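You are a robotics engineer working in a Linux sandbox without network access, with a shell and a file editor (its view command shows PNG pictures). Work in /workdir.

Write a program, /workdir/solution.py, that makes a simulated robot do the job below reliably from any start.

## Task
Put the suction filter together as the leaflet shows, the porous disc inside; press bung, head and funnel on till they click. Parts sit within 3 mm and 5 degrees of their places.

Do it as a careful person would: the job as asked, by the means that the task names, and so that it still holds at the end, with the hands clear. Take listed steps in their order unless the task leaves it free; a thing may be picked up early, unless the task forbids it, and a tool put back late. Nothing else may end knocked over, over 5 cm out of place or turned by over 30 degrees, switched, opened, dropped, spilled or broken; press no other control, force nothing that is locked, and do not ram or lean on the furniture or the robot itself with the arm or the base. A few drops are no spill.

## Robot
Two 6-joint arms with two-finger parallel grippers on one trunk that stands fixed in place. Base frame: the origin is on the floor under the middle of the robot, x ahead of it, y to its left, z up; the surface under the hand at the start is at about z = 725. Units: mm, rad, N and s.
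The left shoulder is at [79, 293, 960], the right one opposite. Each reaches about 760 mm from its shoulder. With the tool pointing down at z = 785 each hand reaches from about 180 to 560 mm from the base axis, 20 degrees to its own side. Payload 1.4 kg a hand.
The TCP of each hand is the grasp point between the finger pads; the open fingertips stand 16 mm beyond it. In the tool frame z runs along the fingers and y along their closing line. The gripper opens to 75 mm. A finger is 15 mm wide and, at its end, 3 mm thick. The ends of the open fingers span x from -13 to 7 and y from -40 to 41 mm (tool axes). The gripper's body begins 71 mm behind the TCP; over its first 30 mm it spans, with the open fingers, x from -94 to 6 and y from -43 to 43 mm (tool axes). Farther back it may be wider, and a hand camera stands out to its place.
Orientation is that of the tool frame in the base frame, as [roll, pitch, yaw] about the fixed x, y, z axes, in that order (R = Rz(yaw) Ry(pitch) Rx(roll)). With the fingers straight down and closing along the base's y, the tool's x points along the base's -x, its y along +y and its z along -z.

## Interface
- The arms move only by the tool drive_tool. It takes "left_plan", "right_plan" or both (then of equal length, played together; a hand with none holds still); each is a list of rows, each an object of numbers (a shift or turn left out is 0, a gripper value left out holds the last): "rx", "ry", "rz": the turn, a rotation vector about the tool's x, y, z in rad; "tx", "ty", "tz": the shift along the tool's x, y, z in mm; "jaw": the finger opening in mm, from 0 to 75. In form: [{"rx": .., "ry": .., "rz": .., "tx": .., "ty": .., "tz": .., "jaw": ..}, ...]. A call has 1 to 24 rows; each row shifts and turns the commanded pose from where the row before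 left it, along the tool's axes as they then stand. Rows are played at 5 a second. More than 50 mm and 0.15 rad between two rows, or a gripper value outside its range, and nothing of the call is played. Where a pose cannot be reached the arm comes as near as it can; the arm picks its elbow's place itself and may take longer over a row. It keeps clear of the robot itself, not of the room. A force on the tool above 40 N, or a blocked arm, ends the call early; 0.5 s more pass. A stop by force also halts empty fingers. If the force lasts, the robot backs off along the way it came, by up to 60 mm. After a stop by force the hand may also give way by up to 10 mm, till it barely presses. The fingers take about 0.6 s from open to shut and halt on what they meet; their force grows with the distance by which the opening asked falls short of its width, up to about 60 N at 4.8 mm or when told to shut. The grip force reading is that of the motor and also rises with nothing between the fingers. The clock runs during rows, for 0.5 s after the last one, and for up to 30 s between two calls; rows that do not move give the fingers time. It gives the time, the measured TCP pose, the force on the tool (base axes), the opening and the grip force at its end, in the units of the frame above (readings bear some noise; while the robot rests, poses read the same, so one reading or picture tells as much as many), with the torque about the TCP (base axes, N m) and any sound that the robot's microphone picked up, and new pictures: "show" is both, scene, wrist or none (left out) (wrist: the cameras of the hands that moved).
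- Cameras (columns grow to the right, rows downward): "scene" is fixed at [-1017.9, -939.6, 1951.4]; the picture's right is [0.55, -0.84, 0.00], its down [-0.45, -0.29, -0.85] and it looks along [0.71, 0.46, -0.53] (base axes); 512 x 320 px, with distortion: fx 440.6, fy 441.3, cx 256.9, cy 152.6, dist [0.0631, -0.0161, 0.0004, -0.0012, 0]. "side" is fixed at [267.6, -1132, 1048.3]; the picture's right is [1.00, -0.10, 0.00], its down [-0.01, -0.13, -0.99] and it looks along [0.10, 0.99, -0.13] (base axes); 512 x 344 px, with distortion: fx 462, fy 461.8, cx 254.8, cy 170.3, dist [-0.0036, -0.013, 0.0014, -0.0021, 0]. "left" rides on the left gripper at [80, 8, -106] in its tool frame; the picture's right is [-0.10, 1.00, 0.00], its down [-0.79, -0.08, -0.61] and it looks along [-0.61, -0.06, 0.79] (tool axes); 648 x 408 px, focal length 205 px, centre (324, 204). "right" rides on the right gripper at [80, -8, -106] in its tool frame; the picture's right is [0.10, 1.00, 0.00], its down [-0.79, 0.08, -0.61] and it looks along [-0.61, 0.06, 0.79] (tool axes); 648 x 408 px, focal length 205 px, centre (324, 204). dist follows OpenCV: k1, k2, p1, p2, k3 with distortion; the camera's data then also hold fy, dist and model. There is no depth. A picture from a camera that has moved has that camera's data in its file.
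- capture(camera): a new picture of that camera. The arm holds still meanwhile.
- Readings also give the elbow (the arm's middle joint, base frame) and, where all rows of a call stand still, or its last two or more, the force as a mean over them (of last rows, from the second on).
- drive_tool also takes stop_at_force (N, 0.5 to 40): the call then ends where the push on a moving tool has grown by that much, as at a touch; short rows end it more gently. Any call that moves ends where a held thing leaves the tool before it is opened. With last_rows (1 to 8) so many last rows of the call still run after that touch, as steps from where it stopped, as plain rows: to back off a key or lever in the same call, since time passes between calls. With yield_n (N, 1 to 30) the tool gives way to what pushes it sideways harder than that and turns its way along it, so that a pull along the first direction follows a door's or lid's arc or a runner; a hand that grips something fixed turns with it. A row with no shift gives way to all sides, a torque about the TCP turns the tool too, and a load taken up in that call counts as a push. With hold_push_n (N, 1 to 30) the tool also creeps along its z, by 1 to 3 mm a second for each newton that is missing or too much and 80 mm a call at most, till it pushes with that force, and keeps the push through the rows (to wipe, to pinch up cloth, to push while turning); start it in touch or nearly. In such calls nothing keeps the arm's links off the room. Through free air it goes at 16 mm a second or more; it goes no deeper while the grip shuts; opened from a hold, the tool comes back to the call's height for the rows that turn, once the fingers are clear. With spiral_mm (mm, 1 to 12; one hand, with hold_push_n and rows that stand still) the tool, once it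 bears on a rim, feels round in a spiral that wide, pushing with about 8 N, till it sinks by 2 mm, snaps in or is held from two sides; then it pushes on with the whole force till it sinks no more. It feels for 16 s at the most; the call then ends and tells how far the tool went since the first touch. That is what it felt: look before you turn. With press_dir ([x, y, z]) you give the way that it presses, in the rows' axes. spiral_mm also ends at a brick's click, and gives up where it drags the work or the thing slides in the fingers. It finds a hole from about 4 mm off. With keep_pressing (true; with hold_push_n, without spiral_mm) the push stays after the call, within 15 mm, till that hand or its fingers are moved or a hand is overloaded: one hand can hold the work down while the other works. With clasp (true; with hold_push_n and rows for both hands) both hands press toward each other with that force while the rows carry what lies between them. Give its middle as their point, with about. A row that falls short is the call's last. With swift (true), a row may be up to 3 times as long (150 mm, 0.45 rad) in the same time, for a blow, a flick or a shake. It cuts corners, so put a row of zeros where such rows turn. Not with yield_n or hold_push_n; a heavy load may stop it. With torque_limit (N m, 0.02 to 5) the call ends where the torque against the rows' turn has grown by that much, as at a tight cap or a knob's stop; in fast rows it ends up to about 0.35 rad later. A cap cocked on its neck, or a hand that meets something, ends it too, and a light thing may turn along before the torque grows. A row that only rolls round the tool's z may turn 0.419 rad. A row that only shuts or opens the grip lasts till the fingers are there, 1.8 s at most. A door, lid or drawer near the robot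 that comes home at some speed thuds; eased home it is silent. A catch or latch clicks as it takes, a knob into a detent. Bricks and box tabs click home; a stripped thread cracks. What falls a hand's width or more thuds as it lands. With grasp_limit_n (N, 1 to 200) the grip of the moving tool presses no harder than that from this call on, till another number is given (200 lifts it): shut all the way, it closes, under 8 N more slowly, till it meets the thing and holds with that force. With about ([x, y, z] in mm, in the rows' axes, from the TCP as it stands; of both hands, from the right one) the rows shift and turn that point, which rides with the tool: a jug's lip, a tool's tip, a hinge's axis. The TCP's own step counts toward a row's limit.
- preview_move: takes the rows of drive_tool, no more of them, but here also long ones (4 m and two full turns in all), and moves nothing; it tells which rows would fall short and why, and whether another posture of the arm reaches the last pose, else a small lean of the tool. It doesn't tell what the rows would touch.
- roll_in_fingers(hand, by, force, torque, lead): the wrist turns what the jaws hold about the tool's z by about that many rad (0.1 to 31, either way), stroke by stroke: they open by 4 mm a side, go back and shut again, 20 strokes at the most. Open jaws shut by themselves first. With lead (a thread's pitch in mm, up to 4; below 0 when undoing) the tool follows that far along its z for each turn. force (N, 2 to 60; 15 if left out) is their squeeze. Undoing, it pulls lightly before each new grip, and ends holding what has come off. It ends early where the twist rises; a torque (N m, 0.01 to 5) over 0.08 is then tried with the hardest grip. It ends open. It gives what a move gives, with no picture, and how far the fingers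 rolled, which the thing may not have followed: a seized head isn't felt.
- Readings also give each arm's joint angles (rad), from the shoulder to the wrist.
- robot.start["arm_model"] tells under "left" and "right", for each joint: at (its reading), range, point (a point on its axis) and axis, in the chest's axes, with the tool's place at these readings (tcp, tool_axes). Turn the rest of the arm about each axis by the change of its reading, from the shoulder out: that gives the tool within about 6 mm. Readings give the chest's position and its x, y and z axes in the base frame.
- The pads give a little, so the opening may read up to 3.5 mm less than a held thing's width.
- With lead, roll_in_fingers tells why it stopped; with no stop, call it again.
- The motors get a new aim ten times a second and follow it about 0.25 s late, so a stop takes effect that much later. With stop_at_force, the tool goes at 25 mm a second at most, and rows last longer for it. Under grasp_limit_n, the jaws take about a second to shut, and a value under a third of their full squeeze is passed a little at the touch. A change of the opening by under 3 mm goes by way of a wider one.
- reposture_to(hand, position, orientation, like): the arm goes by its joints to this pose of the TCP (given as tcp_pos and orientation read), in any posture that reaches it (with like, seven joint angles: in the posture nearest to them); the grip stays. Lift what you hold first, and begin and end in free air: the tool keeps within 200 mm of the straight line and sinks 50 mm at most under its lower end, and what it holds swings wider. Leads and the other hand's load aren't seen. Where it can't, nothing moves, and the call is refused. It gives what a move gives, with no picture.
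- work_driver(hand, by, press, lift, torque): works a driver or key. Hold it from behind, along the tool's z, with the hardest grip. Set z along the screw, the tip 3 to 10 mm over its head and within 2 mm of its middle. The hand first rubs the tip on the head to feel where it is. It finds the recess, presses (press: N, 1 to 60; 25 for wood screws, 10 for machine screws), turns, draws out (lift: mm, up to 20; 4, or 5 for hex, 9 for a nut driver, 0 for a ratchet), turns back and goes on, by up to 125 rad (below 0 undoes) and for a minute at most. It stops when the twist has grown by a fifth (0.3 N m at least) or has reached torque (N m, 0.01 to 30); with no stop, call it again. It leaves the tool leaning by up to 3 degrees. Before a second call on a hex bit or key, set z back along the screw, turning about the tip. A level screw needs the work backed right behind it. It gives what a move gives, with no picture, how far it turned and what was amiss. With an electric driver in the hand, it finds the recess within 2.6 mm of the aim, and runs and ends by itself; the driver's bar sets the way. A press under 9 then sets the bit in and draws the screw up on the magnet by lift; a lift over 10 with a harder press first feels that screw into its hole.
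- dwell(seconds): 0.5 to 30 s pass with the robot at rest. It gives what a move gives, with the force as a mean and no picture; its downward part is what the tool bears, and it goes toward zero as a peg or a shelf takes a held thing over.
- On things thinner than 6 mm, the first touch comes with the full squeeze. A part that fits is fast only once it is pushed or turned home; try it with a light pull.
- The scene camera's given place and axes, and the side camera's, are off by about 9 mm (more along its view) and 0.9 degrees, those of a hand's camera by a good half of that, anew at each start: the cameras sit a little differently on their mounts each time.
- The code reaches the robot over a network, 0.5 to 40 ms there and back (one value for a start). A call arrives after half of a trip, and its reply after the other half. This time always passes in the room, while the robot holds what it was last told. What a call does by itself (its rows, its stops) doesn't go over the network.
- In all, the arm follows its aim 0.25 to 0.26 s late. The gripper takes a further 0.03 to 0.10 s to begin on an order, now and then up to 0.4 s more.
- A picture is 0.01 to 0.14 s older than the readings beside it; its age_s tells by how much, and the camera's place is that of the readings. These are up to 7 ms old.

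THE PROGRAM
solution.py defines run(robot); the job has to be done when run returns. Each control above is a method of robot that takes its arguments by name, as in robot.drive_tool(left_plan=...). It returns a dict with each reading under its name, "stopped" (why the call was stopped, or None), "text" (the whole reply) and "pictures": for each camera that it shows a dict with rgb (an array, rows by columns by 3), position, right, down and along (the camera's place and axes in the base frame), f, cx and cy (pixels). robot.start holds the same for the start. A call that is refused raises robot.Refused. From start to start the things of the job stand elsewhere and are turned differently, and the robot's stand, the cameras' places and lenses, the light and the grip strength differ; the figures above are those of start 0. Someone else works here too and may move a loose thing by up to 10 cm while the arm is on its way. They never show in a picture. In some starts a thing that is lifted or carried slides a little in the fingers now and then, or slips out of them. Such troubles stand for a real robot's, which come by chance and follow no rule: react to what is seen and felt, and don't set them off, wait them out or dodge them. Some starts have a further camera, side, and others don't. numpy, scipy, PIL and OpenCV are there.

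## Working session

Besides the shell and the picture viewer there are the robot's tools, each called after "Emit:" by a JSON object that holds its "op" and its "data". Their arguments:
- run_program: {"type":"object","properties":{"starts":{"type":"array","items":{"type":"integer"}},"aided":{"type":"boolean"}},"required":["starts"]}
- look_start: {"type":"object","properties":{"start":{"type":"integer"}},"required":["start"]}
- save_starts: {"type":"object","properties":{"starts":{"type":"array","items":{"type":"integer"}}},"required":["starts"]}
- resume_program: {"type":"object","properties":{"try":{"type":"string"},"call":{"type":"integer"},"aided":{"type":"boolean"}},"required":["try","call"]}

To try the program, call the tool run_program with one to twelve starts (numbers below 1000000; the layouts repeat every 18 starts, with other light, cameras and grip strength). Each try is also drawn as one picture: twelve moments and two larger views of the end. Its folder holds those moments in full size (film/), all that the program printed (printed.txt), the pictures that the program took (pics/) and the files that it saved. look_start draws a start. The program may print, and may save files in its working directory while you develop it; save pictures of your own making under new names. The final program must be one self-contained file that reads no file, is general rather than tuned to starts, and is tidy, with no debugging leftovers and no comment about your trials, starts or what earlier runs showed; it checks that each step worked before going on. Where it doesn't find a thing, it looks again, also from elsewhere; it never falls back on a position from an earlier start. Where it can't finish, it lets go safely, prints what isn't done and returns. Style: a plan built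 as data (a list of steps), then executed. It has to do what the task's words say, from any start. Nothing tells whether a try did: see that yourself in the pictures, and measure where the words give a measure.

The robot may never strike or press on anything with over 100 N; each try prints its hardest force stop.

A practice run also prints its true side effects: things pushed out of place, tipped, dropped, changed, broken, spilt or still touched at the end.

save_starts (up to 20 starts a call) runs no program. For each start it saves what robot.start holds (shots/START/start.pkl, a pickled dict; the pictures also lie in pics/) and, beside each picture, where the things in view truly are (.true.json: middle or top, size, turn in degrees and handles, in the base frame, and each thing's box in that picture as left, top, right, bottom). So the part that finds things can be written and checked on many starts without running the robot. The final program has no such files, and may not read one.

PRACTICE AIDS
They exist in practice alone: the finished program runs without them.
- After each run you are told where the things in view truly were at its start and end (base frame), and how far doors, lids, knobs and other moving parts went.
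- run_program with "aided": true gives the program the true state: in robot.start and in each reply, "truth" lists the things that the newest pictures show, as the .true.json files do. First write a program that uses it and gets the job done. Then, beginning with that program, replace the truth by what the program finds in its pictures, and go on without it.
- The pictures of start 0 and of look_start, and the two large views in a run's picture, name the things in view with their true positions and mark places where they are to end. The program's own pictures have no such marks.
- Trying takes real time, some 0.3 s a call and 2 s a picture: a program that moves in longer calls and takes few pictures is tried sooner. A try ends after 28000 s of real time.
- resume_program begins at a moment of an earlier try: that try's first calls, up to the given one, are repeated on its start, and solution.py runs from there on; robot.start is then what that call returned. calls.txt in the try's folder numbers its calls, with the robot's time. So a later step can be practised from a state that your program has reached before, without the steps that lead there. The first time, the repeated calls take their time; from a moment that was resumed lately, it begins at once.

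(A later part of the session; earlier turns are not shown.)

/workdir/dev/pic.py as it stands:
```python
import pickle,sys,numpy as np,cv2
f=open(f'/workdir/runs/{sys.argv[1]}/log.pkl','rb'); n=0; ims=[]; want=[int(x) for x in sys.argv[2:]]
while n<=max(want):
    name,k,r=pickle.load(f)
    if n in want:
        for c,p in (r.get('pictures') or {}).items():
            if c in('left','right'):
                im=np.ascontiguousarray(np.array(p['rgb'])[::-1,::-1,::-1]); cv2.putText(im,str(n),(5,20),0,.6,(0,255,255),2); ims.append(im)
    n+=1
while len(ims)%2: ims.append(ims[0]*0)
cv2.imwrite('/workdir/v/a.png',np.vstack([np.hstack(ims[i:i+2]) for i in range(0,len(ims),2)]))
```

Emit:
{"op": "run_program", "data": {"starts": [5003,5021,5007,5110,5221,5332,5443,5554,5665,5776,5888,5999]}}

```text
start 5003: the program ran to its end; ended at 490 s after 294 calls; force stops 0; side effects: none; picture: runs/037_start5003/film.png
truly, at the start (base frame, mm): porous disc middle [517.0, -17.0, 731.0], turned -144.0 degrees; funnel lid middle [376.0, -270.0, 745.0], turned 95.0 degrees; rubber bung middle [229.0, 96.0, 746.0], turned -100.0 degrees; filter head middle [255.0, -74.0, 753.0], turned -134.0 degrees; filter funnel middle [450.0, 181.0, 770.0], turned 78.0 degrees; suction foot middle [407.0, -10.0, 762.0], turned -90.0 degrees; filter set board middle [380.0, -10.0, 743.0], turned -90.0 degrees; suction filter leaflet middle [651.0, 27.0, 858.0], turned -91.0 degrees
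truly, at the end (base frame, mm): porous disc middle [406.0, -9.0, 833.0], turned -125.0 degrees; funnel lid middle [407.0, -9.0, 908.0], turned 173.0 degrees; rubber bung middle [405.0, -10.0, 790.0], turned 30.0 degrees; filter head middle [406.0, -10.0, 805.0], turned 177.0 degrees; filter funnel middle [406.0, -10.0, 864.0], turned 57.0 degrees; folded teal t-shirt middle [374.0, -569.0, 754.0], turned -89.0 degrees; folded teal t-shirt middle [391.0, -564.0, 734.0], turned -91.0 degrees
The suction filter is put together.

start 5021: the program ran to its end; ended at 566 s after 341 calls; force stops 0; side effects: none; picture: runs/037_start5021/film.png
truly, at the start (base frame, mm): porous disc middle [517.0, -17.0, 731.0], turned -144.0 degrees; funnel lid middle [376.0, -270.0, 745.0], turned 95.0 degrees; rubber bung middle [229.0, 96.0, 746.0], turned -100.0 degrees; filter head middle [255.0, -74.0, 753.0], turned -134.0 degrees; filter funnel middle [450.0, 181.0, 770.0], turned 78.0 degrees; suction foot middle [407.0, -10.0, 762.0], turned -90.0 degrees; filter set board middle [380.0, -10.0, 743.0], turned -90.0 degrees; suction filter leaflet middle [651.0, 27.0, 858.0], turned -91.0 degrees
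truly, at the end (base frame, mm): porous disc middle [406.0, -10.0, 833.0], turned -125.0 degrees; funnel lid middle [406.0, -10.0, 908.0], turned 161.0 degrees; rubber bung middle [405.0, -10.0, 790.0], turned -25.0 degrees; filter head middle [405.0, -10.0, 805.0], turned 177.0 degrees; filter funnel middle [406.0, -10.0, 865.0], turned 52.0 degrees; folded teal t-shirt middle [374.0, -569.0, 754.0], turned -89.0 degrees; folded teal t-shirt middle [391.0, -564.0, 734.0], turned -91.0 degrees
Could not put the bung into the foot this time: the left arm was stopped (stopped in row 8 (left hand): the held thing left the tool; the commanded pose is now the measured one).
The lid is no longer where it was.
Could not put the lid on the funnel this time: something has been moved.
The suction filter is put together.

start 5007: the program ran to its end; ended at 261 s after 188 calls; force stops 0; side effects: none; picture: runs/037_start5007/film.png
truly, at the start (base frame, mm): porous disc middle [233.0, 133.0, 731.0], turned 70.0 degrees; funnel lid middle [315.0, -282.0, 747.0], turned 150.0 degrees; rubber bung middle [400.0, 55.0, 747.0], turned 158.0 degrees; filter head middle [455.0, -230.0, 761.0], turned -164.0 degrees; filter funnel middle [226.0, -75.0, 762.0], turned 8.0 degrees; suction foot middle [407.0, -60.0, 762.0], turned -90.0 degrees; filter set board middle [380.0, -60.0, 743.0], turned -90.0 degrees; suction filter leaflet middle [658.0, -128.0, 858.0], turned -87.0 degrees; folded teal t-shirt middle [374.0, -619.0, 754.0], turned -89.0 degrees
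truly, at the end (base frame, mm): porous disc middle [233.0, 133.0, 731.0], turned 70.0 degrees; funnel lid middle [315.0, -282.0, 747.0], turned 150.0 degrees; rubber bung middle [400.0, 55.0, 747.0], turned 158.0 degrees; filter head middle [455.0, -230.0, 761.0], turned -164.0 degrees; filter funnel middle [226.0, -75.0, 762.0], turned 8.0 degrees; folded teal t-shirt middle [374.0, -619.0, 754.0], turned -89.0 degrees; folded teal t-shirt middle [391.0, -614.0, 734.0], turned -91.0 degrees; suction foot middle [407.0, -60.0, 762.0], turned -90.0 degrees; filter set board middle [380.0, -60.0, 743.0], turned -90.0 degrees
Could not find the foot this time: the board is nowhere to be seen.
Could not find the foot this time: the board is nowhere to be seen.
Could not find the foot this time: the board is nowhere to be seen.
Not done: find the foot; put the bung into the foot; press the bung on till it clicks; put the head into the bung; press the head on till it clicks; lay the disc into the head; put the funnel on the head; press the funnel on till it clicks; put the lid on the funnel.

start 5110: the program ran to its end; ended at 656 s after 370 calls; force stops 0; side effects: none; picture: runs/037_start5110/film.png
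truly, at the start (base frame, mm): porous disc middle [396.0, 94.0, 735.0], turned 117.0 degrees; funnel lid middle [389.0, -86.0, 739.0], turned -175.0 degrees; rubber bung middle [464.0, -86.0, 747.0], turned 9.0 degrees; filter head middle [377.0, -304.0, 753.0], turned 161.0 degrees; filter funnel middle [560.0, 134.0, 770.0], turned 47.0 degrees; filter set board middle [530.0, -60.0, 743.0], turned -90.0 degrees; suction foot middle [557.0, -60.0, 762.0], turned -90.0 degrees
truly, at the end (base frame, mm): porous disc middle [555.0, -60.0, 832.0], turned 126.0 degrees; funnel lid middle [555.0, -60.0, 907.0], turned -166.0 degrees; rubber bung middle [555.0, -60.0, 790.0], turned 22.0 degrees; filter head middle [555.0, -60.0, 804.0], turned 151.0 degrees; filter funnel middle [555.0, -60.0, 864.0], turned 18.0 degrees; folded teal t-shirt middle [524.0, -619.0, 754.0], turned -89.0 degrees; folded teal t-shirt middle [541.0, -614.0, 734.0], turned -91.0 degrees
truly, parts that move: brown sample box left lid wing turns from 90 (shut) to 0 (open) degrees: 0 at the start, 0 to 0 on the way, 0 at the end
Could not put the funnel on the head this time: the funnel lies otherwise than it seemed from afar.
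The funnel is no longer where it was.
Could not put the funnel on the head this time: no hand can get at the funnel.
Could not put the funnel on the head this time: the left arm was stopped (stopped in row 12 (left hand): the held thing left the tool; the commanded pose is now the measured one).
Could not put the funnel on the head this time: the left arm was stopped (stopped in row 13 (left hand): the held thing left the tool; the commanded pose is now the measured one).
Could not put the funnel on the head this time: the funnel lies otherwise than it seemed from afar.
The funnel is no longer where it was.
Could not put the funnel on the head this time: something has been moved.
Could not put the funnel on the head this time: the funnel lies otherwise than it seemed from afar.
The funnel is no longer where it was.
Could not put the funnel on the head this time: something has been moved.
The suction filter is put together.

start 5221: the program ran to its end; ended at 453 s after 277 calls; force stops 0; side effects: none; picture: runs/037_start5221/film.png
truly, at the start (base frame, mm): porous disc middle [515.0, 267.0, 731.0], turned 90.0 degrees; funnel lid middle [323.0, -108.0, 747.0], turned 50.0 degrees; rubber bung middle [354.0, 148.0, 747.0], turned 89.0 degrees; filter head middle [351.0, -259.0, 761.0], turned -160.0 degrees; filter funnel middle [561.0, 29.0, 768.0], turned 2.0 degrees; suction foot middle [457.0, -10.0, 762.0], turned -90.0 degrees; filter set board middle [430.0, -10.0, 743.0], turned -90.0 degrees
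truly, at the end (base frame, mm): porous disc middle [455.0, -10.0, 833.0], turned 109.0 degrees; funnel lid middle [454.0, -11.0, 908.0], turned 41.0 degrees; rubber bung middle [455.0, -10.0, 790.0], turned 78.0 degrees; filter head middle [455.0, -10.0, 805.0], turned -150.0 degrees; filter funnel middle [455.0, -10.0, 864.0], turned -17.0 degrees; folded teal t-shirt middle [424.0, -569.0, 754.0], turned -89.0 degrees; folded teal t-shirt middle [441.0, -564.0, 734.0], turned -91.0 degrees
The suction filter is put together.

start 5332: the program ran to its end; ended at 456 s after 272 calls; force stops 0; side effects: none; picture: runs/037_start5332/film.png
truly, at the start (base frame, mm): porous disc middle [479.0, 214.0, 739.0], turned -143.0 degrees; funnel lid middle [249.0, 118.0, 744.0], turned -87.0 degrees; rubber bung middle [276.0, 4.0, 747.0], turned -167.0 degrees; filter head middle [429.0, -197.0, 761.0], turned 31.0 degrees; filter funnel middle [364.0, 260.0, 767.0], turned -132.0 degrees; suction foot middle [407.0, -10.0, 762.0], turned -90.0 degrees; filter set board middle [380.0, -10.0, 743.0], turned -90.0 degrees; suction filter leaflet middle [655.0, -74.0, 858.0], turned -80.0 degrees
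truly, at the end (base frame, mm): porous disc middle [406.0, -10.0, 832.0], turned -172.0 degrees; funnel lid middle [406.0, -9.0, 907.0], turned 153.0 degrees; rubber bung middle [405.0, -10.0, 790.0], turned 163.0 degrees; filter head middle [406.0, -10.0, 804.0], turned 11.0 degrees; filter funnel middle [406.0, -10.0, 864.0], turned 159.0 degrees; folded teal t-shirt middle [374.0, -569.0, 754.0], turned -89.0 degrees; folded teal t-shirt middle [391.0, -564.0, 734.0], turned -91.0 degrees
The suction filter is put together.

start 5443: the program ran to its end; ended at 480 s after 287 calls; force stops 0; side effects: none; picture: runs/037_start5443/film.png
truly, at the start (base frame, mm): porous disc middle [340.0, 194.0, 739.0], turned -103.0 degrees; funnel lid middle [301.0, 49.0, 744.0], turned -63.0 degrees; rubber bung middle [574.0, 196.0, 744.0], turned 126.0 degrees; filter head middle [352.0, -203.0, 761.0], turned 9.0 degrees; filter funnel middle [357.0, 314.0, 767.0], turned -33.0 degrees; filter set board middle [430.0, 40.0, 743.0], turned -90.0 degrees; suction foot middle [457.0, 40.0, 762.0], turned -90.0 degrees
truly, at the end (base frame, mm): porous disc middle [456.0, 40.0, 832.0], turned -63.0 degrees; funnel lid middle [456.0, 40.0, 908.0], turned -3.0 degrees; rubber bung middle [455.0, 40.0, 790.0], turned 166.0 degrees; filter head middle [456.0, 40.0, 804.0], turned 9.0 degrees; filter funnel middle [456.0, 40.0, 864.0], turned -103.0 degrees; folded teal t-shirt middle [424.0, -519.0, 754.0], turned -89.0 degrees; folded teal t-shirt middle [441.0, -514.0, 734.0], turned -91.0 degrees
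The suction filter is put together.

start 5554: the program ran to its end; ended at 528 s after 310 calls; force stops 0; side effects: none; picture: runs/037_start5554/film.png
truly, at the start (base frame, mm): porous disc middle [389.0, 355.0, 735.0], turned 149.0 degrees; funnel lid middle [431.0, -41.0, 747.0], turned 69.0 degrees; rubber bung middle [336.0, 224.0, 744.0], turned 102.0 degrees; filter head middle [331.0, -156.0, 753.0], turned -64.0 degrees; filter funnel middle [511.0, 324.0, 770.0], turned 107.0 degrees; filter set board middle [480.0, 90.0, 743.0], turned -90.0 degrees; suction foot middle [507.0, 90.0, 762.0], turned -90.0 degrees
truly, at the end (base frame, mm): funnel lid middle [501.0, 90.0, 908.0], turned 94.0 degrees; rubber bung middle [505.0, 90.0, 790.0], turned 8.0 degrees; filter head middle [505.0, 90.0, 805.0], turned -34.0 degrees; filter funnel middle [503.0, 90.0, 864.0], turned 81.0 degrees; folded teal t-shirt middle [474.0, -469.0, 754.0], turned -89.0 degrees; folded teal t-shirt middle [491.0, -464.0, 734.0], turned -91.0 degrees
truly, parts that move: brown sample box left lid wing turns from 90 (shut) to 0 (open) degrees: 0 at the start, 0 to 0 on the way, 0 at the end; brown sample box left front ear turns from 90 (shut) to 0 (open) degrees: 0 at the start, 0 to 0 on the way, 0 at the end
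The lid is no longer where it was.
Could not put the lid on the funnel this time: something has been moved.
Could not put the lid on the funnel this time: the lid does not sit right.
The suction filter is put together.

start 5665: the program ran to its end; ended at 416 s after 256 calls; force stops 0; side effects: none; picture: runs/037_start5665/film.png
truly, at the start (base frame, mm): porous disc middle [297.0, 137.0, 735.0], turned 133.0 degrees; funnel lid middle [351.0, -165.0, 747.0], turned -143.0 degrees; rubber bung middle [507.0, 217.0, 747.0], turned 104.0 degrees; filter head middle [317.0, -70.0, 761.0], turned -163.0 degrees; filter funnel middle [447.0, 108.0, 770.0], turned 77.0 degrees; suction foot middle [457.0, -10.0, 762.0], turned -90.0 degrees; filter set board middle [430.0, -10.0, 743.0], turned -90.0 degrees; suction filter leaflet middle [740.0, -31.0, 858.0], turned -95.0 degrees
truly, at the end (base frame, mm): porous disc middle [455.0, -10.0, 832.0], turned 94.0 degrees; funnel lid middle [456.0, -11.0, 907.0], turned -143.0 degrees; rubber bung middle [455.0, -10.0, 790.0], turned 83.0 degrees; filter head middle [456.0, -10.0, 804.0], turned 178.0 degrees; filter funnel middle [456.0, -10.0, 864.0], turned 86.0 degrees; folded teal t-shirt middle [424.0, -569.0, 754.0], turned -89.0 degrees; folded teal t-shirt middle [441.0, -564.0, 734.0], turned -91.0 degrees
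The suction filter is put together.

start 5776: the program ran to its end; ended at 465 s after 277 calls; force stops 0; side effects: none; picture: runs/037_start5776/film.png
truly, at the start (base frame, mm): porous disc middle [396.0, 94.0, 735.0], turned 117.0 degrees; funnel lid middle [389.0, -87.0, 739.0], turned -175.0 degrees; rubber bung middle [464.0, -86.0, 747.0], turned 9.0 degrees; filter head middle [377.0, -304.0, 753.0], turned 161.0 degrees; filter funnel middle [560.0, 134.0, 770.0], turned 47.0 degrees; filter set board middle [530.0, -60.0, 743.0], turned -90.0 degrees; suction foot middle [557.0, -60.0, 762.0], turned -90.0 degrees
truly, at the end (base frame, mm): funnel lid middle [556.0, -61.0, 908.0], turned 176.0 degrees; rubber bung middle [555.0, -60.0, 790.0], turned 18.0 degrees; filter head middle [556.0, -60.0, 804.0], turned 152.0 degrees; filter funnel middle [556.0, -61.0, 864.0], turned 28.0 degrees; folded teal t-shirt middle [524.0, -619.0, 754.0], turned -89.0 degrees; folded teal t-shirt middle [541.0, -614.0, 734.0], turned -91.0 degrees
The suction filter is put together.

start 5888: the program ran to its end; ended at 468 s after 280 calls; force stops 0; side effects: none; picture: runs/037_start5888/film.png
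truly, at the start (base frame, mm): porous disc middle [226.0, 34.0, 731.0], turned -64.0 degrees; funnel lid middle [249.0, -237.0, 744.0], turned 54.0 degrees; rubber bung middle [477.0, 237.0, 739.0], turned -180.0 degrees; filter head middle [468.0, 83.0, 761.0], turned -137.0 degrees; filter funnel middle [274.0, -123.0, 770.0], turned 62.0 degrees; suction foot middle [407.0, -60.0, 762.0], turned -90.0 degrees; filter set board middle [380.0, -60.0, 743.0], turned -90.0 degrees
truly, at the end (base frame, mm): funnel lid middle [406.0, -59.0, 907.0], turned -85.0 degrees; rubber bung middle [405.0, -60.0, 790.0], turned 150.0 degrees; filter head middle [405.0, -60.0, 804.0], turned -144.0 degrees; filter funnel middle [406.0, -60.0, 864.0], turned 33.0 degrees; folded teal t-shirt middle [374.0, -619.0, 754.0], turned -89.0 degrees; folded teal t-shirt middle [391.0, -614.0, 734.0], turned -91.0 degrees; suction foot middle [407.0, -60.0, 762.0], turned -90.0 degrees; filter set board middle [380.0, -60.0, 743.0], turned -90.0 degrees
truly, parts that move: brown sample box left lid wing turns from 90 (shut) to 0 (open) degrees: 0 at the start, 0 to 0 on the way, 0 at the end; brown sample box left back ear turns from 90 (shut) to 0 (open) degrees: 0 at the start, 0 to 0 on the way, 0 at the end
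The suction filter is put together.

start 5999: the program ran to its end; ended at 570 s after 334 calls; force stops 0; side effects: none; picture: runs/037_start5999/film.png
truly, at the start (base frame, mm): porous disc middle [406.0, 99.0, 739.0], turned 175.0 degrees; funnel lid middle [387.0, -61.0, 747.0], turned 180.0 degrees; rubber bung middle [623.0, 267.0, 744.0], turned -80.0 degrees; filter head middle [551.0, -162.0, 761.0], turned 34.0 degrees; filter funnel middle [412.0, 250.0, 770.0], turned -13.0 degrees; folded teal t-shirt middle [474.0, -519.0, 754.0], turned -89.0 degrees; folded teal t-shirt middle [491.0, -514.0, 734.0], turned -91.0 degrees; suction foot middle [507.0, 40.0, 762.0], turned -90.0 degrees; filter set board middle [480.0, 40.0, 743.0], turned -90.0 degrees
truly, at the end (base frame, mm): porous disc middle [507.0, 40.0, 833.0], turned 165.0 degrees; funnel lid middle [507.0, 40.0, 908.0], turned -166.0 degrees; rubber bung middle [506.0, 40.0, 790.0], turned -123.0 degrees; filter head middle [506.0, 40.0, 805.0], turned -65.0 degrees; filter funnel middle [507.0, 40.0, 864.0], turned -34.0 degrees; folded teal t-shirt middle [473.0, -519.0, 754.0], turned -89.0 degrees; folded teal t-shirt middle [491.0, -514.0, 734.0], turned -91.0 degrees
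The head is no longer where it was.
Could not put the head into the bung this time: something has been moved.
Could not put the lid on the funnel this time: the left arm was stopped (stopped in row 13 (left hand): the held thing left the tool; the commanded pose is now the measured one).
The suction filter is put together.
```

```bash
cd /workdir && head -c 1500 runs/037_start5007/out.txt; grep -n "drive_tool\|capture" runs/037_start5007/calls.txt | head -3; ls runs/037_start5007/pics | head -14; cat src/b_vision.py | sed -n 1,215p
```

```text
[0 0s] STEP find the foot 1
[3 2s] route right 115.0 0 119.5 27
[5 5s] route left 115.0 0 153.9 20
[8 8s] route left 115.0 0 119.4 28
[10 10s] route right 115.0 0 117.1 15
[13 13s] route right 115.0 0 119.5 16
[15 16s] route left 115.0 0 119.5 44
[18 20s] route left 115.0 0 119.4 44
[20 24s] route right 115.0 0 119.5 35
[23 27s] route right 115.0 0 119.5 35
[25 32s] route left 115.0 0 121.3 33
[28 36s] route left 115.0 0 119.4 33
[30 38s] route right 115.0 0 120.0 23
[33 42s] route right 115.0 0 119.5 23
[35 46s] route left 115.0 0 81.0 46
[38 50s] route left 115.0 0 81.6 46
[40 53s] route right 115.0 0 81.0 36
[43 56s] route right 115.0 0 80.0 36
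[45 61s] route left 115.0 0 117.3 23
[48 64s] route left 115.0 0 119.4 23
[50 67s] route right 115.0 0 120.2 35
[53 71s] route right 115.0 0 119.5 35
[55 75s] route left 115.0 0 120.1 56
[58 79s] route left 115.0 0 118.3 56
[60 82s] route right 115.0 0 120.3 43
[62 85s] PRINT Could not find the foot this time: the board is nowhere to be seen.
[62 85s] STEP find the foot 2
[65 88s] route right 115.0 0 118.4 42
[67 91s] route left 115.0 0 118.5 28
[70 94s] route left 115.0 0 119.4 28
[72 96s] route right 115.0 0 117.9 15
[75 99s] route right 115.0 0 119.5 15
[77 102s] route left 115.0 0 121.2 44
[80 107s] route left 115.0 0 119.4 45
[82 110s] route right 115.0 0 118.2 35
[85 114s] route right 115.0 0 119.5 36
[87 118s] route left 115.0 0 118.5 33
[90 122s] route left 115.0 0 119.4 33
[92 125s] route right 115.0 0 120.0 23
[95 128s] ro1:1 0.9 s drive_tool
2:2 1.9 s drive_tool
4:4 5.0 s drive_tool
000_left.json
000_left.png
000_right.json
000_right.png
000_scene.json
000_scene.png
000_side.json
000_side.png
001_left.json
001_left.png
002_right.json
002_right.png
008_left.json
008_left.png
# ------------------------------------------------------------------------------------------------ shapes

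RED, BLUE, YELLOW, CREAM, WHITE, STEEL, GREEN, NAVY, CREAM_OR_SHADE = range(9)


class Shape:
    """A solid of revolution about z. Its profile is a list of (radius, height), with the colour where a new
    one begins, that runs outward along the underside, up the outside and back inward."""

    def __init__(self, *profile):
        self.corners = np.array([corner[:2] for corner in profile], float)
        self.colours = np.zeros(len(profile), int)
        for index, corner in enumerate(profile):
            if len(corner) > 2:
                self.colours[index:] = corner[2]
        self.runs = np.roll(self.corners, -1, 0) - self.corners
        self.normals = unit(self.runs[:, ::-1] * [1, -1])
        self.radius, self.height = self.corners.max(0)
        rings = [(r, z, a) for r, z in self.corners if r > 0
                 for a in np.linspace(0, 2 * np.pi, max(14, int(2 * r)), endpoint=False)]
        r, z, a = np.array(rings).T
        self.rims = np.c_[r * np.cos(a), r * np.sin(a), z]
        self.rim_tangents = np.c_[-np.sin(a), np.cos(a), 0 * a]

    def middle(self, pose):
        return origin_of(pose) + axis_of(pose) * self.height / 2

    def contour(self, eye):
        """Points and tangents of the rims, and of the outline of the walls as seen from the eye."""
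        points, tangents = [self.rims], [self.rim_tangents]
        for corner, run, normal in zip(self.corners, self.runs, self.normals):
            if normal[0] < 0.3 or norm(run) < 3:
                continue
            cosine = (dot(normal, corner) - normal[1] * eye[2]) / (normal[0] * norm(eye[:2]))
            if abs(cosine) >= 1:
                continue
            count = int(norm(run) / 3)
            places = corner + run * (np.arange(count)[:, None] + 0.5) / count + 0.02 * normal
            for angle in np.arctan2(eye[1], eye[0]) + np.arccos(cosine) * np.array([-1, 1]):
                plane = np.array([[np.cos(angle), np.sin(angle), 0], UP])
                points.append(places @ plane)
                tangents.append(np.tile(unit(run) @ plane, (count, 1)))
        return np.vstack(points), np.vstack(tangents)

    def cast(self, eye, rays):
        """How far unit rays from the eye run till they meet the shape, and the colour there (-1: none)."""
        across, along = self.normals.T
        level = dot(self.normals, self.corners) - along * eye[2]
        a = across ** 2 * (1 - rays[:, 2:] ** 2) - (along * rays[:, 2:]) ** 2 + 1e-15
        b = across ** 2 * (rays[:, :2] @ eye[:2])[:, None] + level * along * rays[:, 2:]
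        c = across ** 2 * dot(eye[:2], eye[:2]) - level ** 2
        root = np.sqrt(np.maximum(b * b - a * c, 0))
        ranges = np.stack([-b - root, -b + root]) / a
        x, y, z = (eye[k] + ranges * rays[:, k:k + 1] for k in range(3))
        r, z = np.hypot(x, y) - self.corners[:, 0], z - self.corners[:, 1]
        share = (r * self.runs[:, 0] + z * self.runs[:, 1]) / dot(self.runs, self.runs)
        met = (abs(r * across + z * along) < 0.005) & (share >= 0) & (share <= 1) & (ranges > 0)
        ranges = np.where(met, ranges, np.inf).min(0)
        nearest = ranges.min(1)
        return nearest, np.where(np.isfinite(nearest), self.colours[ranges.argmin(1)], -1)

    def distance(self, pose, points):
        """Signed distance from the cylinders that the outer walls enclose."""
        local = (points - origin_of(pose)) @ axes_of(pose)
        flat = np.stack([np.hypot(local[..., 0], local[..., 1]), local[..., 2]], -1)
        return np.min([box_distance(flat, [0, z + rise / 2], [r + max(flare, 0), rise / 2])
                       for (r, z), (flare, rise) in zip(self.corners, self.runs) if rise > 0], 0)

    def resting(self, middles, axis):
        """Poses with that axis in which the shape touches the ground, its middle over the given places."""
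        poses = frame(swing(UP, axis), middles * [1, 1, 0] - axis * self.height / 2)
        rims = carry(poses, self.rims[::2] * [0.94, 0.94, 1])
        return shifted(poses, (ground_height(rims) - rims[..., 2]).max(-1)[..., None] * UP)


# ---------------------------------------------------------------------------------------------- pictures

# Outlines of the left hand's open fingers as its camera sees them, in tool axes; the right hand mirrors them.
FINGER_OUTLINES = (
    np.array([[-21.4, 60.1, -68.6], [3.7, 62.0, -67.3], [5.1, 60.9, -49.7], [5.8, 44.7, -12.7], [5.0, 40.2, 15.4],
              [4.6, 37.4, 15.9], [-7.4, 37.4, 12.6], [-59.9, 40.1, -48.9]]),
    np.array([[-52.8, -39.5, -39.1], [-7.3, -37.6, 15.0], [5.9, -38.0, 16.3], [4.8, -40.9, 14.5], [5.3, -45.2, -11.5],
              [5.3, -63.0, -53.6], [5.2, -63.1, -61.5], [-55.4, -62.5, -61.9]]))
WIDE_OPEN = 75.0


def ramp(value, low, high):
    return np.clip((value - low) / (high - low), 0, 1)


def sample(image, pixels):
    """The image at pixel places (..., 2), interpolated."""
    places = pixels.reshape(-1, pixels.shape[-2], 2).astype(np.float32)
    values = cv2.remap(image, places, None, cv2.INTER_LINEAR, borderMode=cv2.BORDER_REPLICATE)
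    return values.reshape(pixels.shape[:-1] + image.shape[2:])


def peak_near(values, index):
    """For each row, where the parabola through the values around the index peaks."""
    index = np.clip(index, 1, values.shape[1] - 2)
    low, top, high = (values[np.arange(len(values)), index + k] for k in (-1, 0, 1))
    return index + np.clip((low - high) / (2 * np.minimum(low - 2 * top + high, -1e-6)), -1, 1)


def likeness(rgb):
    """How well white-balanced pixels fit each colour, from 0 to 1; the colours make a new first axis."""
    r, g, b = np.log(np.moveaxis(rgb, -1, 0) + 4)
    warm, cool = r - g, b - g
    light = ramp(g, 3.3, 3.9)
    cream = ramp(-cool - 0.3 * warm, 0.0, 0.09) * ramp(cool, -0.55, -0.4) * ramp(-abs(warm), -0.38, -0.22) * light
    blue = ramp(cool, 0.1, 0.32) * ramp(-warm, 0.1, 0.3)
    return np.stack([
        ramp(warm, 0.27, 0.6) * ramp(cool, -0.6, -0.35),
        blue,
        ramp(-cool, 0.45, 0.85) * ramp(warm, -0.25, -0.05) * ramp(-warm, -0.7, -0.5),
        cream,
        ramp(-abs(cool), -0.3, -0.15) * ramp(-abs(warm), -0.45, -0.25) * light,
        np.ones_like(light),
        ramp(-warm, 0.2, 0.35) * ramp(-cool, 0.05, 0.15),
        ramp(cool, 0.05, 0.2) * ramp(-warm, 0.05, 0.2),
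        0.6 * cream + 0.4 * (1 - blue)])


class View:
    """A hand camera's picture, white-balanced on the table, with the camera's pose in the board's frame."""

    def __init__(self, picture, read, jaw, side):
        self.read, self.jaw, self.side = read, jaw, side
        self.focal, self.centre = picture["f"], np.array([picture["cx"], picture["cy"]]) - 0.5
        self.raw = picture["rgb"]
        rgb = self.raw.astype(np.float32)
        small = cv2.resize(rgb, None, fx=0.25, fy=0.25, interpolation=cv2.INTER_AREA).reshape(-1, 3)
        pale = small[small.min(1) > 0.6 * small.max(1)]
        pale = pale[pale.mean(1) >= 0.6 * np.percentile(pale.mean(1), 97)]
        cast = np.median(pale / pale.mean(1, keepdims=True), 0)
        self.rgb = (rgb / cast * 200 / np.percentile(pale.mean(1), 70)).astype(np.float32)
        self.size = np.array(rgb.shape[1::-1])
        self.colours = likeness(cv2.GaussianBlur(self.rgb, (0, 0), 0.8))
        self.camera = self.mount = self.sighting = self.cover = None

    @property
    def tool(self):
        return self.camera @ inverse(self.mount)

    def project(self, points, camera=None):
        camera = self.camera if camera is None else camera
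        local = (points - origin_of(camera)) @ axes_of(camera)
        return self.centre + self.focal * local[..., :2] / np.maximum(local[..., 2:], 1)

    def rays(self, pixels):
        return unit(np.c_[(pixels - self.centre) / self.focal, np.ones(len(pixels))]) @ axes_of(self.camera).T

    def frames(self, pixels):
        return ((pixels > 4) & (pixels < self.size - 5)).all(-1)

    def edge(self, points, tangents, camera=None):
        """Where points of an edge show, the edge's normals there, and how a shift moves them along those."""
        pixels = self.project(points, camera)
        normals = unit(self.project(points + 0.05 * tangents, camera) - pixels)[:, ::-1] * [-1, 1]
        moved = self.project(points[:, None] + 0.01 * np.eye(3), camera) - pixels[:, None]
        return pixels, normals, dot(moved, normals[:, None]) / 0.01

    def finger_outlines(self):
        return [(outline + [0, sign * (self.jaw - WIDE_OPEN) / 2, 0]) * [1, self.side, 1]
                for outline, sign in zip(FINGER_OUTLINES, (1, -1))]

    def set_mount(self, mount):
        """Sets the camera's pose on the tool and marks what the fingers (1) and the hand's body (2) cover."""
        self.mount = mount
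        self.cover = np.zeros(self.size[::-1], np.uint8)
        near, far = self.finger_outlines()
        body = np.array([[-45, 75, -200], [-45, 52, -68], [-45, -52, -68], [-45, -75, -200]])
        slide = np.array([[0, 20, -90], [0, 20, -60], [0, -34, -60], [0, -34, -90]]) + [0, self.jaw / 2, 0]
        for outline, mark in ((near, 1), (np.vstack([far, far[0] - [20, 0, 25]]), 1), (body, 2),
                              (slide * [1, self.side, 1], 2)):
            polygon = [self.project(outline, mount).round().astype(np.int32)]
            cv2.fillPoly(self.cover, polygon, mark)
            cv2.polylines(self.cover, polygon, True, mark, 5)

    def shows(self, points):
        """Whether points lie in the picture, not hidden by the hand."""
        pixels = self.project(points)
        column, row = np.moveaxis(np.clip(pixels.round(), 0, self.size - 1).astype(int), -1, 0)
        local = (points - origin_of(self.tool)) @ axes_of(self.tool)
        before_fingers = (abs(local[..., 1]) < self.jaw / 2 + 1.5) | (local[..., 0] > 6) & (local[..., 2] < 16)
        return self.frames(pixels) & (self.cover[row, column] <= before_fingers)


def fit_mount(views, nominal):
    """The camera's true pose on the tool, from the outline of the open fingers in its pictures."""
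    view = views[0]
    image = np.mean([each.raw for each in views], 0).max(2).astype(np.float32)
    points, tangents = [], []
    for outline in view.finger_outlines():
        for start, end in zip(outline, outline[1:]):
            count = max(1, int(norm(view.project(end, nominal) - view.project(start, nominal)) / 5))
            points += list(start + (end - start) * np.arange(1, count + 1)[:, None] / (count + 1))
            tangents += [unit(end - start) * view.side] * count
    points, tangents = np.array(points), np.array(tangents)

    normals = view.edge(points, tangents, nominal)[1]
    shifts = np.mgrid[-14:15:1.5, -14:15:1.5, -24:25:2].reshape(3, -1).T @ axes_of(nominal).T
    pixels = view.project(points - shifts[:, None], nominal)
    smooth = np.log(np.clip(cv2.GaussianBlur(image, (0, 0), 1.5), 40, 130))
    contrast = (sample(smooth, pixels + 3 * normals) - sample(smooth, pixels - 3 * normals)).sum(1)
    mount = shifted(nominal, shifts[contrast.argmax()])

    prior = np.diag(np.r_[[0.3 * DEG] * 3, [6.0] * 3] ** -2)
    for reach in (4, 3, 2, 2, 1.5):
        pixels, normals, slopes = view.edge(points, tangents, mount)
        steps = np.arange(-reach - 1, reach + 1.1, 0.5)
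        profile = sample(image, pixels[:, None] + normals[:, None] * steps[:, None])
        rise = profile[:, 4:] + profile[:, 3:-1] - profile[:, 1:-3] - profile[:, :-4]
        misses = peak_near(rise, rise.argmax(1)) / 2 - reach
        weights = ramp(rise.max(1), 15, 55) / (1 + (4 * misses / reach) ** 2) / 0.5 ** 2
```

```bash
cd /workdir && sed -n 215,300p src/b_vision.py; python dev/pic.py 037_start5007 1 2 7 12 17 22
```

```text
        weights = ramp(rise.max(1), 15, 55) / (1 + (4 * misses / reach) ** 2) / 0.5 ** 2
        rows = -np.c_[np.cross(points - origin_of(mount), slopes), slopes]
        mount = nudged(mount, np.linalg.solve((rows.T * weights) @ rows + prior,
                                              (rows.T * weights) @ misses + prior @ change_between(mount, nominal)))
    return mount


def board_outline(eye):
    """Points, tangents and outward directions along the board's outline as it is seen from the eye."""
    sides = []
    for outward in np.array([[1.0, 0, 0], [0, 1, 0], [-1, 0, 0], [0, -1, 0]]):
        tangent = np.cross(UP, outward)
        middle = outward * np.r_[BOARD_HALF, 0]
        middle[2] = BOARD_TOP * (dot(eye - middle, outward) < 0)
        half = abs(tangent[:2]) @ BOARD_HALF
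        sides += [(middle + along * tangent, tangent, outward) for along in np.arange(5 - half, half - 4, 5)]
    return np.array(sides).transpose(1, 0, 2)


def find_board(views):
    """The rough pose of the board in the views' frame, or None: green inside its outline and pale outside."""
    points, _, outward = (values[::4] for values in board_outline(500 * UP))
    inner = np.vstack([points - 18 * outward, points[::2] * 0.7])
    places = np.mgrid[250:700:10, -350:351:10, TABLE_Z:TABLE_Z + 1].reshape(3, -1).T
    best, board = 0.25, None
    for heading in np.arange(-30, 31, 5) * DEG:
        poses = frame(turn(heading * UP), places)
        shares = []
        for colour, ring in ((GREEN, inner), (WHITE, points + 18 * outward)):
            seen = [(view, view.project(carry(poses, ring))) for view in views]
            shares.append(np.mean([sample(view.colours[colour], pixels) * view.frames(pixels)
                                   for view, pixels in seen], (0, 2)))
        score = shares[0] * shares[1]
        if score.max() > best:
            best, board = score.max(), poses[score.argmax()]
    return board


def sight_board(view, camera, covariance):
    """Matches the board's outline, starting from a guess of the camera's pose.

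    Gives (pose, rows, targets), which says that rows @ change = targets, within 1, for the change from
    that pose to the true one; or None where too little of the outline shows."""
    guess, prior = camera, np.linalg.inv(covariance)
    for share in (1, 0.5, 0.2, 0.05, 0):
        points, tangents, _ = board_outline(origin_of(camera))
        pixels, normals, slopes = view.edge(points, tangents, camera)
        rows = -np.c_[np.cross(points - origin_of(camera), slopes), slopes]
        framed = view.frames(pixels)
        if framed.sum() < 15:
            return None
        reach = np.ceil(2 + share * min(40, 3 * np.sqrt(dot(rows @ covariance, rows)[framed].max())))
        steps = np.arange(-reach - 4, reach + 4.1, 0.5)
        profile = sample(view.rgb, pixels[:, None] + normals[:, None] * steps[:, None])
        red, like = profile[..., 0] ** 2 / 200, likeness(profile)
        rise = red[:, 10:-6] + red[:, 9:-7] - red[:, 7:-9] - red[:, 6:-10]
        merit = rise * (like[GREEN, :, :-16] > 0.3) * (like[WHITE, :, 16:] > 0.7) * (red[:, 16:] > 32)
        found = framed & (merit.max(1) > 20)
        if found.sum() < 15:
            return None
        rows, misses = rows[found], (peak_near(rise, merit.argmax(1)) / 2 - reach)[found]
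        change = np.zeros(6)
        for scale in reach * np.array([1, 0.5, 0.25, 0.15, 0.15]):
            weights = 1 / (1 + ((misses - rows @ change) / scale) ** 2) / max(0.8, reach / 4) ** 2
            change = np.linalg.solve((rows.T * weights) @ rows + prior,
                                     (rows.T * weights) @ misses + prior @ change_between(camera, guess))
        camera = nudged(camera, change)
    reduced = np.linalg.qr(np.c_[rows, misses - rows @ change] * np.sqrt(weights)[:, None], mode="r")
    return camera, reduced[:6, :6], reduced[:6, 6]


def blend_sighting(guess, covariance, sighting):
    """The most likely camera pose, given a guess and what the board's outline says."""
    if sighting is None:
        return guess
    camera, rows, targets = sighting
    prior = np.linalg.inv(covariance)
    return nudged(camera, np.linalg.solve(rows.T @ rows + prior,
                                          rows.T @ targets + prior @ change_between(camera, guess)))


class Outline:
    """The edges of a shape that show in a view, with the colours that belong on their two sides."""

    def __init__(self, view, shape, pose, others=()):
        self.view = view
```

View /workdir/v/a.png

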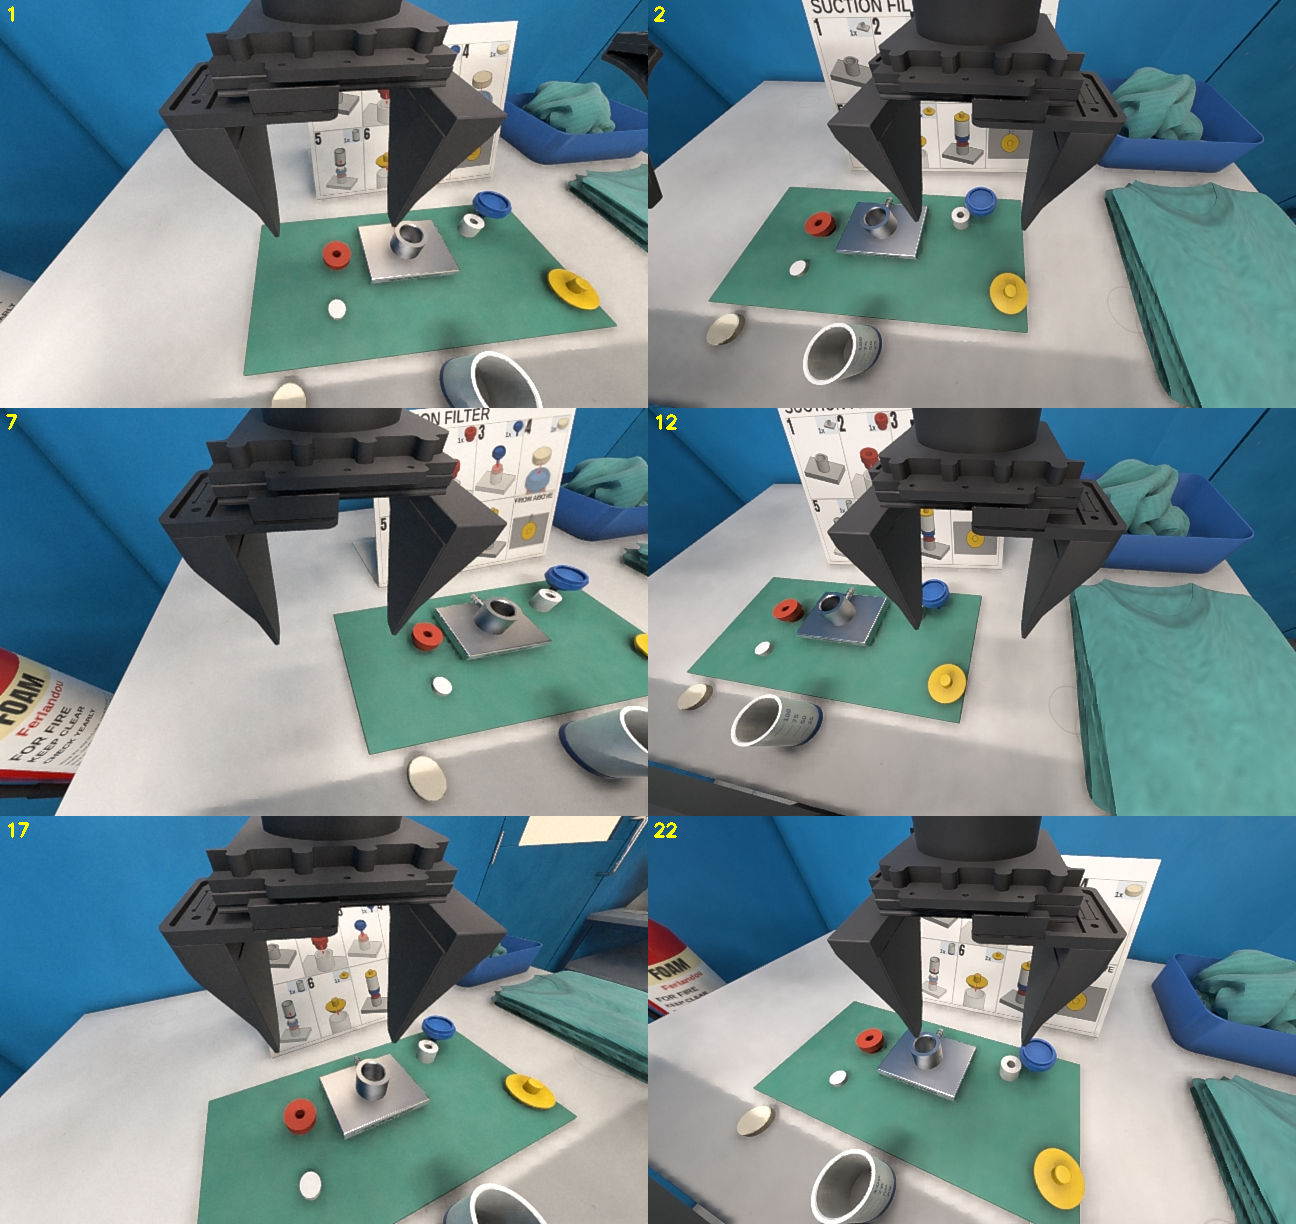

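```bash
cd /workdir && ls dev; cat dev/harness.py | head -80; sed -n 1,248p src/a_geometry.py | sed -n 150,248p
```

```text
__pycache__
base.py
bias.py
bias2.py
body.py
build.py
cal1.py
cal2.py
cal3.py
d4.pkl
det5.py
det5b.py
det6.py
detb.py
ed.py
f.sh
fing.py
foot.py
foot2.py
harness.py
hist.py
lint.py
mock.py
mont.py
off.py
p.sh
pic.py
pl.py
plan.py
plan2.py
plan3.py
prelude.py
prof.py
reach.py
seat.py
sh.py
shelf.py
show1.py
stand.py
stiff.py
sum.sh
t1.py
t10.py
t11.py
t12.py
t2.py
t3.py
t4.py
t5.py
t6.py
t7.py
t8.py
t9.py
tr.py
trk.py
txt.py
vis0.py
x_pop.py
x_seed.py
x_shelf.py
x_survey.py
x_truth.py
x_wig.py
x_wrist.py
import sys, pickle, time, traceback, builtins
np.set_printoptions(suppress=True, linewidth=220, precision=2)
BUDGET = 800
SETBACKS = 10
LOG = {'f': None, 'n': 0, 't': 0, 'rec': None, 'pic': 0}
def debug(*a):
    builtins.print(f"[{LOG['n']} {LOG['t']:.0f}s]", *a, file=LOG['f'] or sys.stdout, flush=True)
def print(*a):
    builtins.print(*a)
    if LOG['f']: debug('PRINT', *a)
    LOG['bad'] = LOG.get('bad', 0) + str(a[0]).startswith('Could not')
    if LOG['bad'] > SETBACKS: raise RuntimeError('setbacks')
def debug_draw(tag, v, items):
    im = cv2.resize(np.clip(v.rgb, 0, 255).astype(np.uint8), None, fx=2, fy=2, interpolation=cv2.INTER_CUBIC)
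    for k, (sh, p) in enumerate(items):
        o = Outline(v, sh, p, [x for j, x in enumerate(items) if j != k])
        for q in o.pixels * 2 + .5: cv2.circle(im, tuple((q * 16).round().astype(int)), 10, [(0, 255, 0), (255, 0, 255), (0, 255, 255)][min(k, 2)], -1, cv2.LINE_AA, 4)
    cv2.imwrite(f"d{LOG['n']:03d}_{tag}.jpg", np.ascontiguousarray(im[::-1, ::-1, ::-1]))
TN = {'bung': 'rubber bung', 'head': 'filter head', 'disc': 'porous disc', 'funnel': 'filter funnel', 'lid': 'funnel lid', 'foot': 'suction foot'}
def debug_truth(tag, part, pose):
    T = LOG['rec'].truth if LOG['rec'] else {}
    s = ''
    if TN[part.name] in T and 'filter set board' in T:
        b = T['filter set board']['centre']; t = T[TN[part.name]]
        s = f"true {np.array(t['centre']) - [b[0], b[1], 725]} tilt {t.get('tilt')} @{t['n']}"
    debug(tag, part.name, part.shape.middle(pose), 'tilt', round(float(angle_between(axis_of(pose), UP) / DEG), 1), axis_of(pose)[:2] / DEG, s)
class Rec:
    def __init__(s, robot):
        s.r = robot; s.start = robot.start; s.Refused = robot.Refused; s.f = open('log.pkl', 'wb'); s.truth = {}; s.put('start', {}, s.start)
    def put(s, n, k, r):
        pickle.dump((n, k, r), s.f); s.f.flush(); LOG['t'] = r.get('time', LOG['t'])
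        for t in r.get('truth') or []: s.truth[t['name']] = dict(t, n=LOG['n'])
        if r.get('stopped'): debug('STOPPED', r['stopped'])
        for l in r['text'].split('\n'):
            if any(w in l for w in ('heard', 'sound', 'click', 'thud', 'microphone', 'out of reach', 'fall short')): debug('TEXT', l[:300])
    def __getattr__(s, n):
        def f(**k):
            if LOG['n'] > BUDGET: raise RuntimeError('call budget')
            r = getattr(s.r, n)(**k); LOG['n'] += 1; s.put(n, k, r); return r
        return f
def wrap(f):
    def g(robot):
        LOG['f'] = open('out.txt', 'w'); LOG['rec'] = Rec(robot); t = time.process_time(); LOG['bad'] = 0
        try: f(LOG['rec'])
        except Exception as e:
            debug(traceback.format_exc()); builtins.print('ABORT', repr(e))
        finally: debug('cpu', time.process_time() - t)
    return g

    def forward(self, joints):
        return self.links(joints)[-1] @ self.tool

    def solve(self, pose):
        """The joints for tool poses, and how far (rad) they are from their ends and from a straight elbow."""
        waist, yaw_axis, roll_axis = self.points[0], self.axes[4], self.axes[5]
        wrist0 = self.points[5] + roll_axis * dot(self.points[4] - self.points[5], roll_axis)
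        moved = pose @ inverse(self.tool)
        wrist = carry(moved, wrist0[None])[..., 0, :]
        out0, out = np.cross(self.axes[1], UP), unit((wrist - waist) * [1, 1, 0])
        heading = np.arctan2(np.cross(out0, out)[..., 2], dot(out0, out))

        def flat(vector, outward=out0):
            return dot(vector, outward) + 1j * vector[..., 2]

        upper, fore = flat(self.points[2] - self.points[1]), flat(self.points[3] - self.points[2])
        pitch = np.angle(flat(axes_of(moved) @ roll_axis, out) / flat(roll_axis))
        reach = (flat(wrist - waist, out) - flat(self.points[1] - waist)
                 - flat(wrist0 - self.points[3]) * np.exp(1j * pitch))
        cosine = (abs(reach) ** 2 + abs(upper) ** 2 - abs(fore) ** 2) / (2 * abs(reach) * abs(upper))
        shoulder = np.angle(reach / upper * np.exp(1j * np.arccos(np.clip(cosine, -1, 1))))
        elbow = np.angle((reach - upper * np.exp(1j * shoulder)) / fore)
        arm = turn(heading[..., None] * UP) @ turn(-pitch[..., None] * self.axes[1])
        rest = np.swapaxes(arm, -1, -2) @ axes_of(moved)
        third = np.cross(yaw_axis, roll_axis)
        yaw = np.arctan2(dot(third, rest @ roll_axis), dot(roll_axis, rest @ roll_axis))
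        roll = np.arctan2(dot(third, yaw_axis @ rest), dot(yaw_axis, yaw_axis @ rest))
        joints = self.at + np.stack([heading * self.axes[0, 2], -shoulder, shoulder - elbow, elbow - pitch,
                                     yaw, roll], -1)
        middle = self.limits.mean(1)
        joints = (joints - middle + np.pi) % (2 * np.pi) - np.pi + middle
        return joints, np.minimum(self.slack(joints), (0.985 * (abs(upper) + abs(fore)) - abs(reach)) / 240)

    def slack(self, joints):
        return np.minimum(joints - self.limits[:, 0], self.limits[:, 1] - joints).min(-1)


class Calibration:
    """Learns, from sightings of the board, where a tool truly is for a given reading.

    The unknowns are the joints' offsets, the joints' gains, the stand of the arm and the seat of the hand."""

    SPREAD = np.r_[np.array([1, 1.5, 1.5, 3.5, 2.5, 2.5]) * DEG, [0.008] * 6,
                   np.array([0.8, 1, 4]) * DEG, 35, 35, 8, [0.25 * DEG] * 3, [0.8] * 3]
    JITTER = np.diag(np.r_[[0.14 * DEG] * 3, [0.6] * 3] ** 2)

    def __init__(self, chain, base=frame()):
        self.chain, self.base = chain, base
        self.values = np.zeros(len(self.SPREAD))
        self.covariance = np.eye(len(self.SPREAD))
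        self.sightings = []

    def stand(self, values):
        """The pose of the robot's base."""
        waist = frame(origin=self.chain.points[0])
        return self.base @ nudged(waist, (values * self.SPREAD)[..., 12:18]) @ inverse(waist)

    def corrections(self, joints, values):
        """The transforms that go before and after a read pose to make it the true one."""
        offset, gain, _, seat = np.split(values * self.SPREAD, 4, -1)
        bent = self.chain.forward(joints + offset + gain * (joints - self.chain.at))
        return self.stand(values) @ bent @ inverse(self.chain.forward(joints)), nudged(frame(), seat)

    def true_pose(self, read, values=None):
        before, after = self.corrections(self.chain.solve(read)[0], self.values if values is None else values)
        return before @ read @ after

    def read_pose(self, true):
        joints = self.chain.at
        for _ in range(3):
            before, after = self.corrections(joints, self.values)
            read = inverse(before) @ true @ inverse(after)
            joints = self.chain.solve(read)[0]
        return read

    def linearised(self, reads, mount):
        """The camera's poses for readings, and how they change with the unknowns."""
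        cameras = self.true_pose(reads) @ mount
        varied = self.true_pose(reads, (self.values + 1e-3 * np.eye(len(self.values)))[:, None]) @ mount
        return cameras, change_between(cameras, varied).transpose(1, 2, 0) / 1e-3

    def predict(self, read, mount):
        """The camera's pose for a reading, with its covariance."""
        (camera,), (slope,) = self.linearised(read[None], mount)
        return camera, slope @ self.covariance @ slope.T + self.JITTER

    def learn(self, read, mount, sighting):
        camera, rows, targets = sighting
        whiten = np.linalg.inv(np.linalg.cholesky(np.eye(6) + rows @ self.JITTER @ rows.T))
        self.sightings.append((read, camera, whiten @ rows, whiten @ targets))
        reads, seen, rows, targets = map(np.array, zip(*self.sightings))
        for step in range(4):
            cameras, slopes = self.linearised(reads, mount)
            misses = (rows @ change_between(seen, cameras)[..., None])[..., 0] - targets
            trust = 1 / np.sqrt(1 + (step > 1) * dot(misses, misses) / 40)
            slope = (rows @ slopes * trust[:, None, None]).reshape(-1, len(self.values))
            self.covariance = np.linalg.inv(slope.T @ slope + np.eye(len(self.values)))
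            self.values = self.values - self.covariance @ (slope.T @ (misses * trust[:, None]).ravel() + self.values)
```

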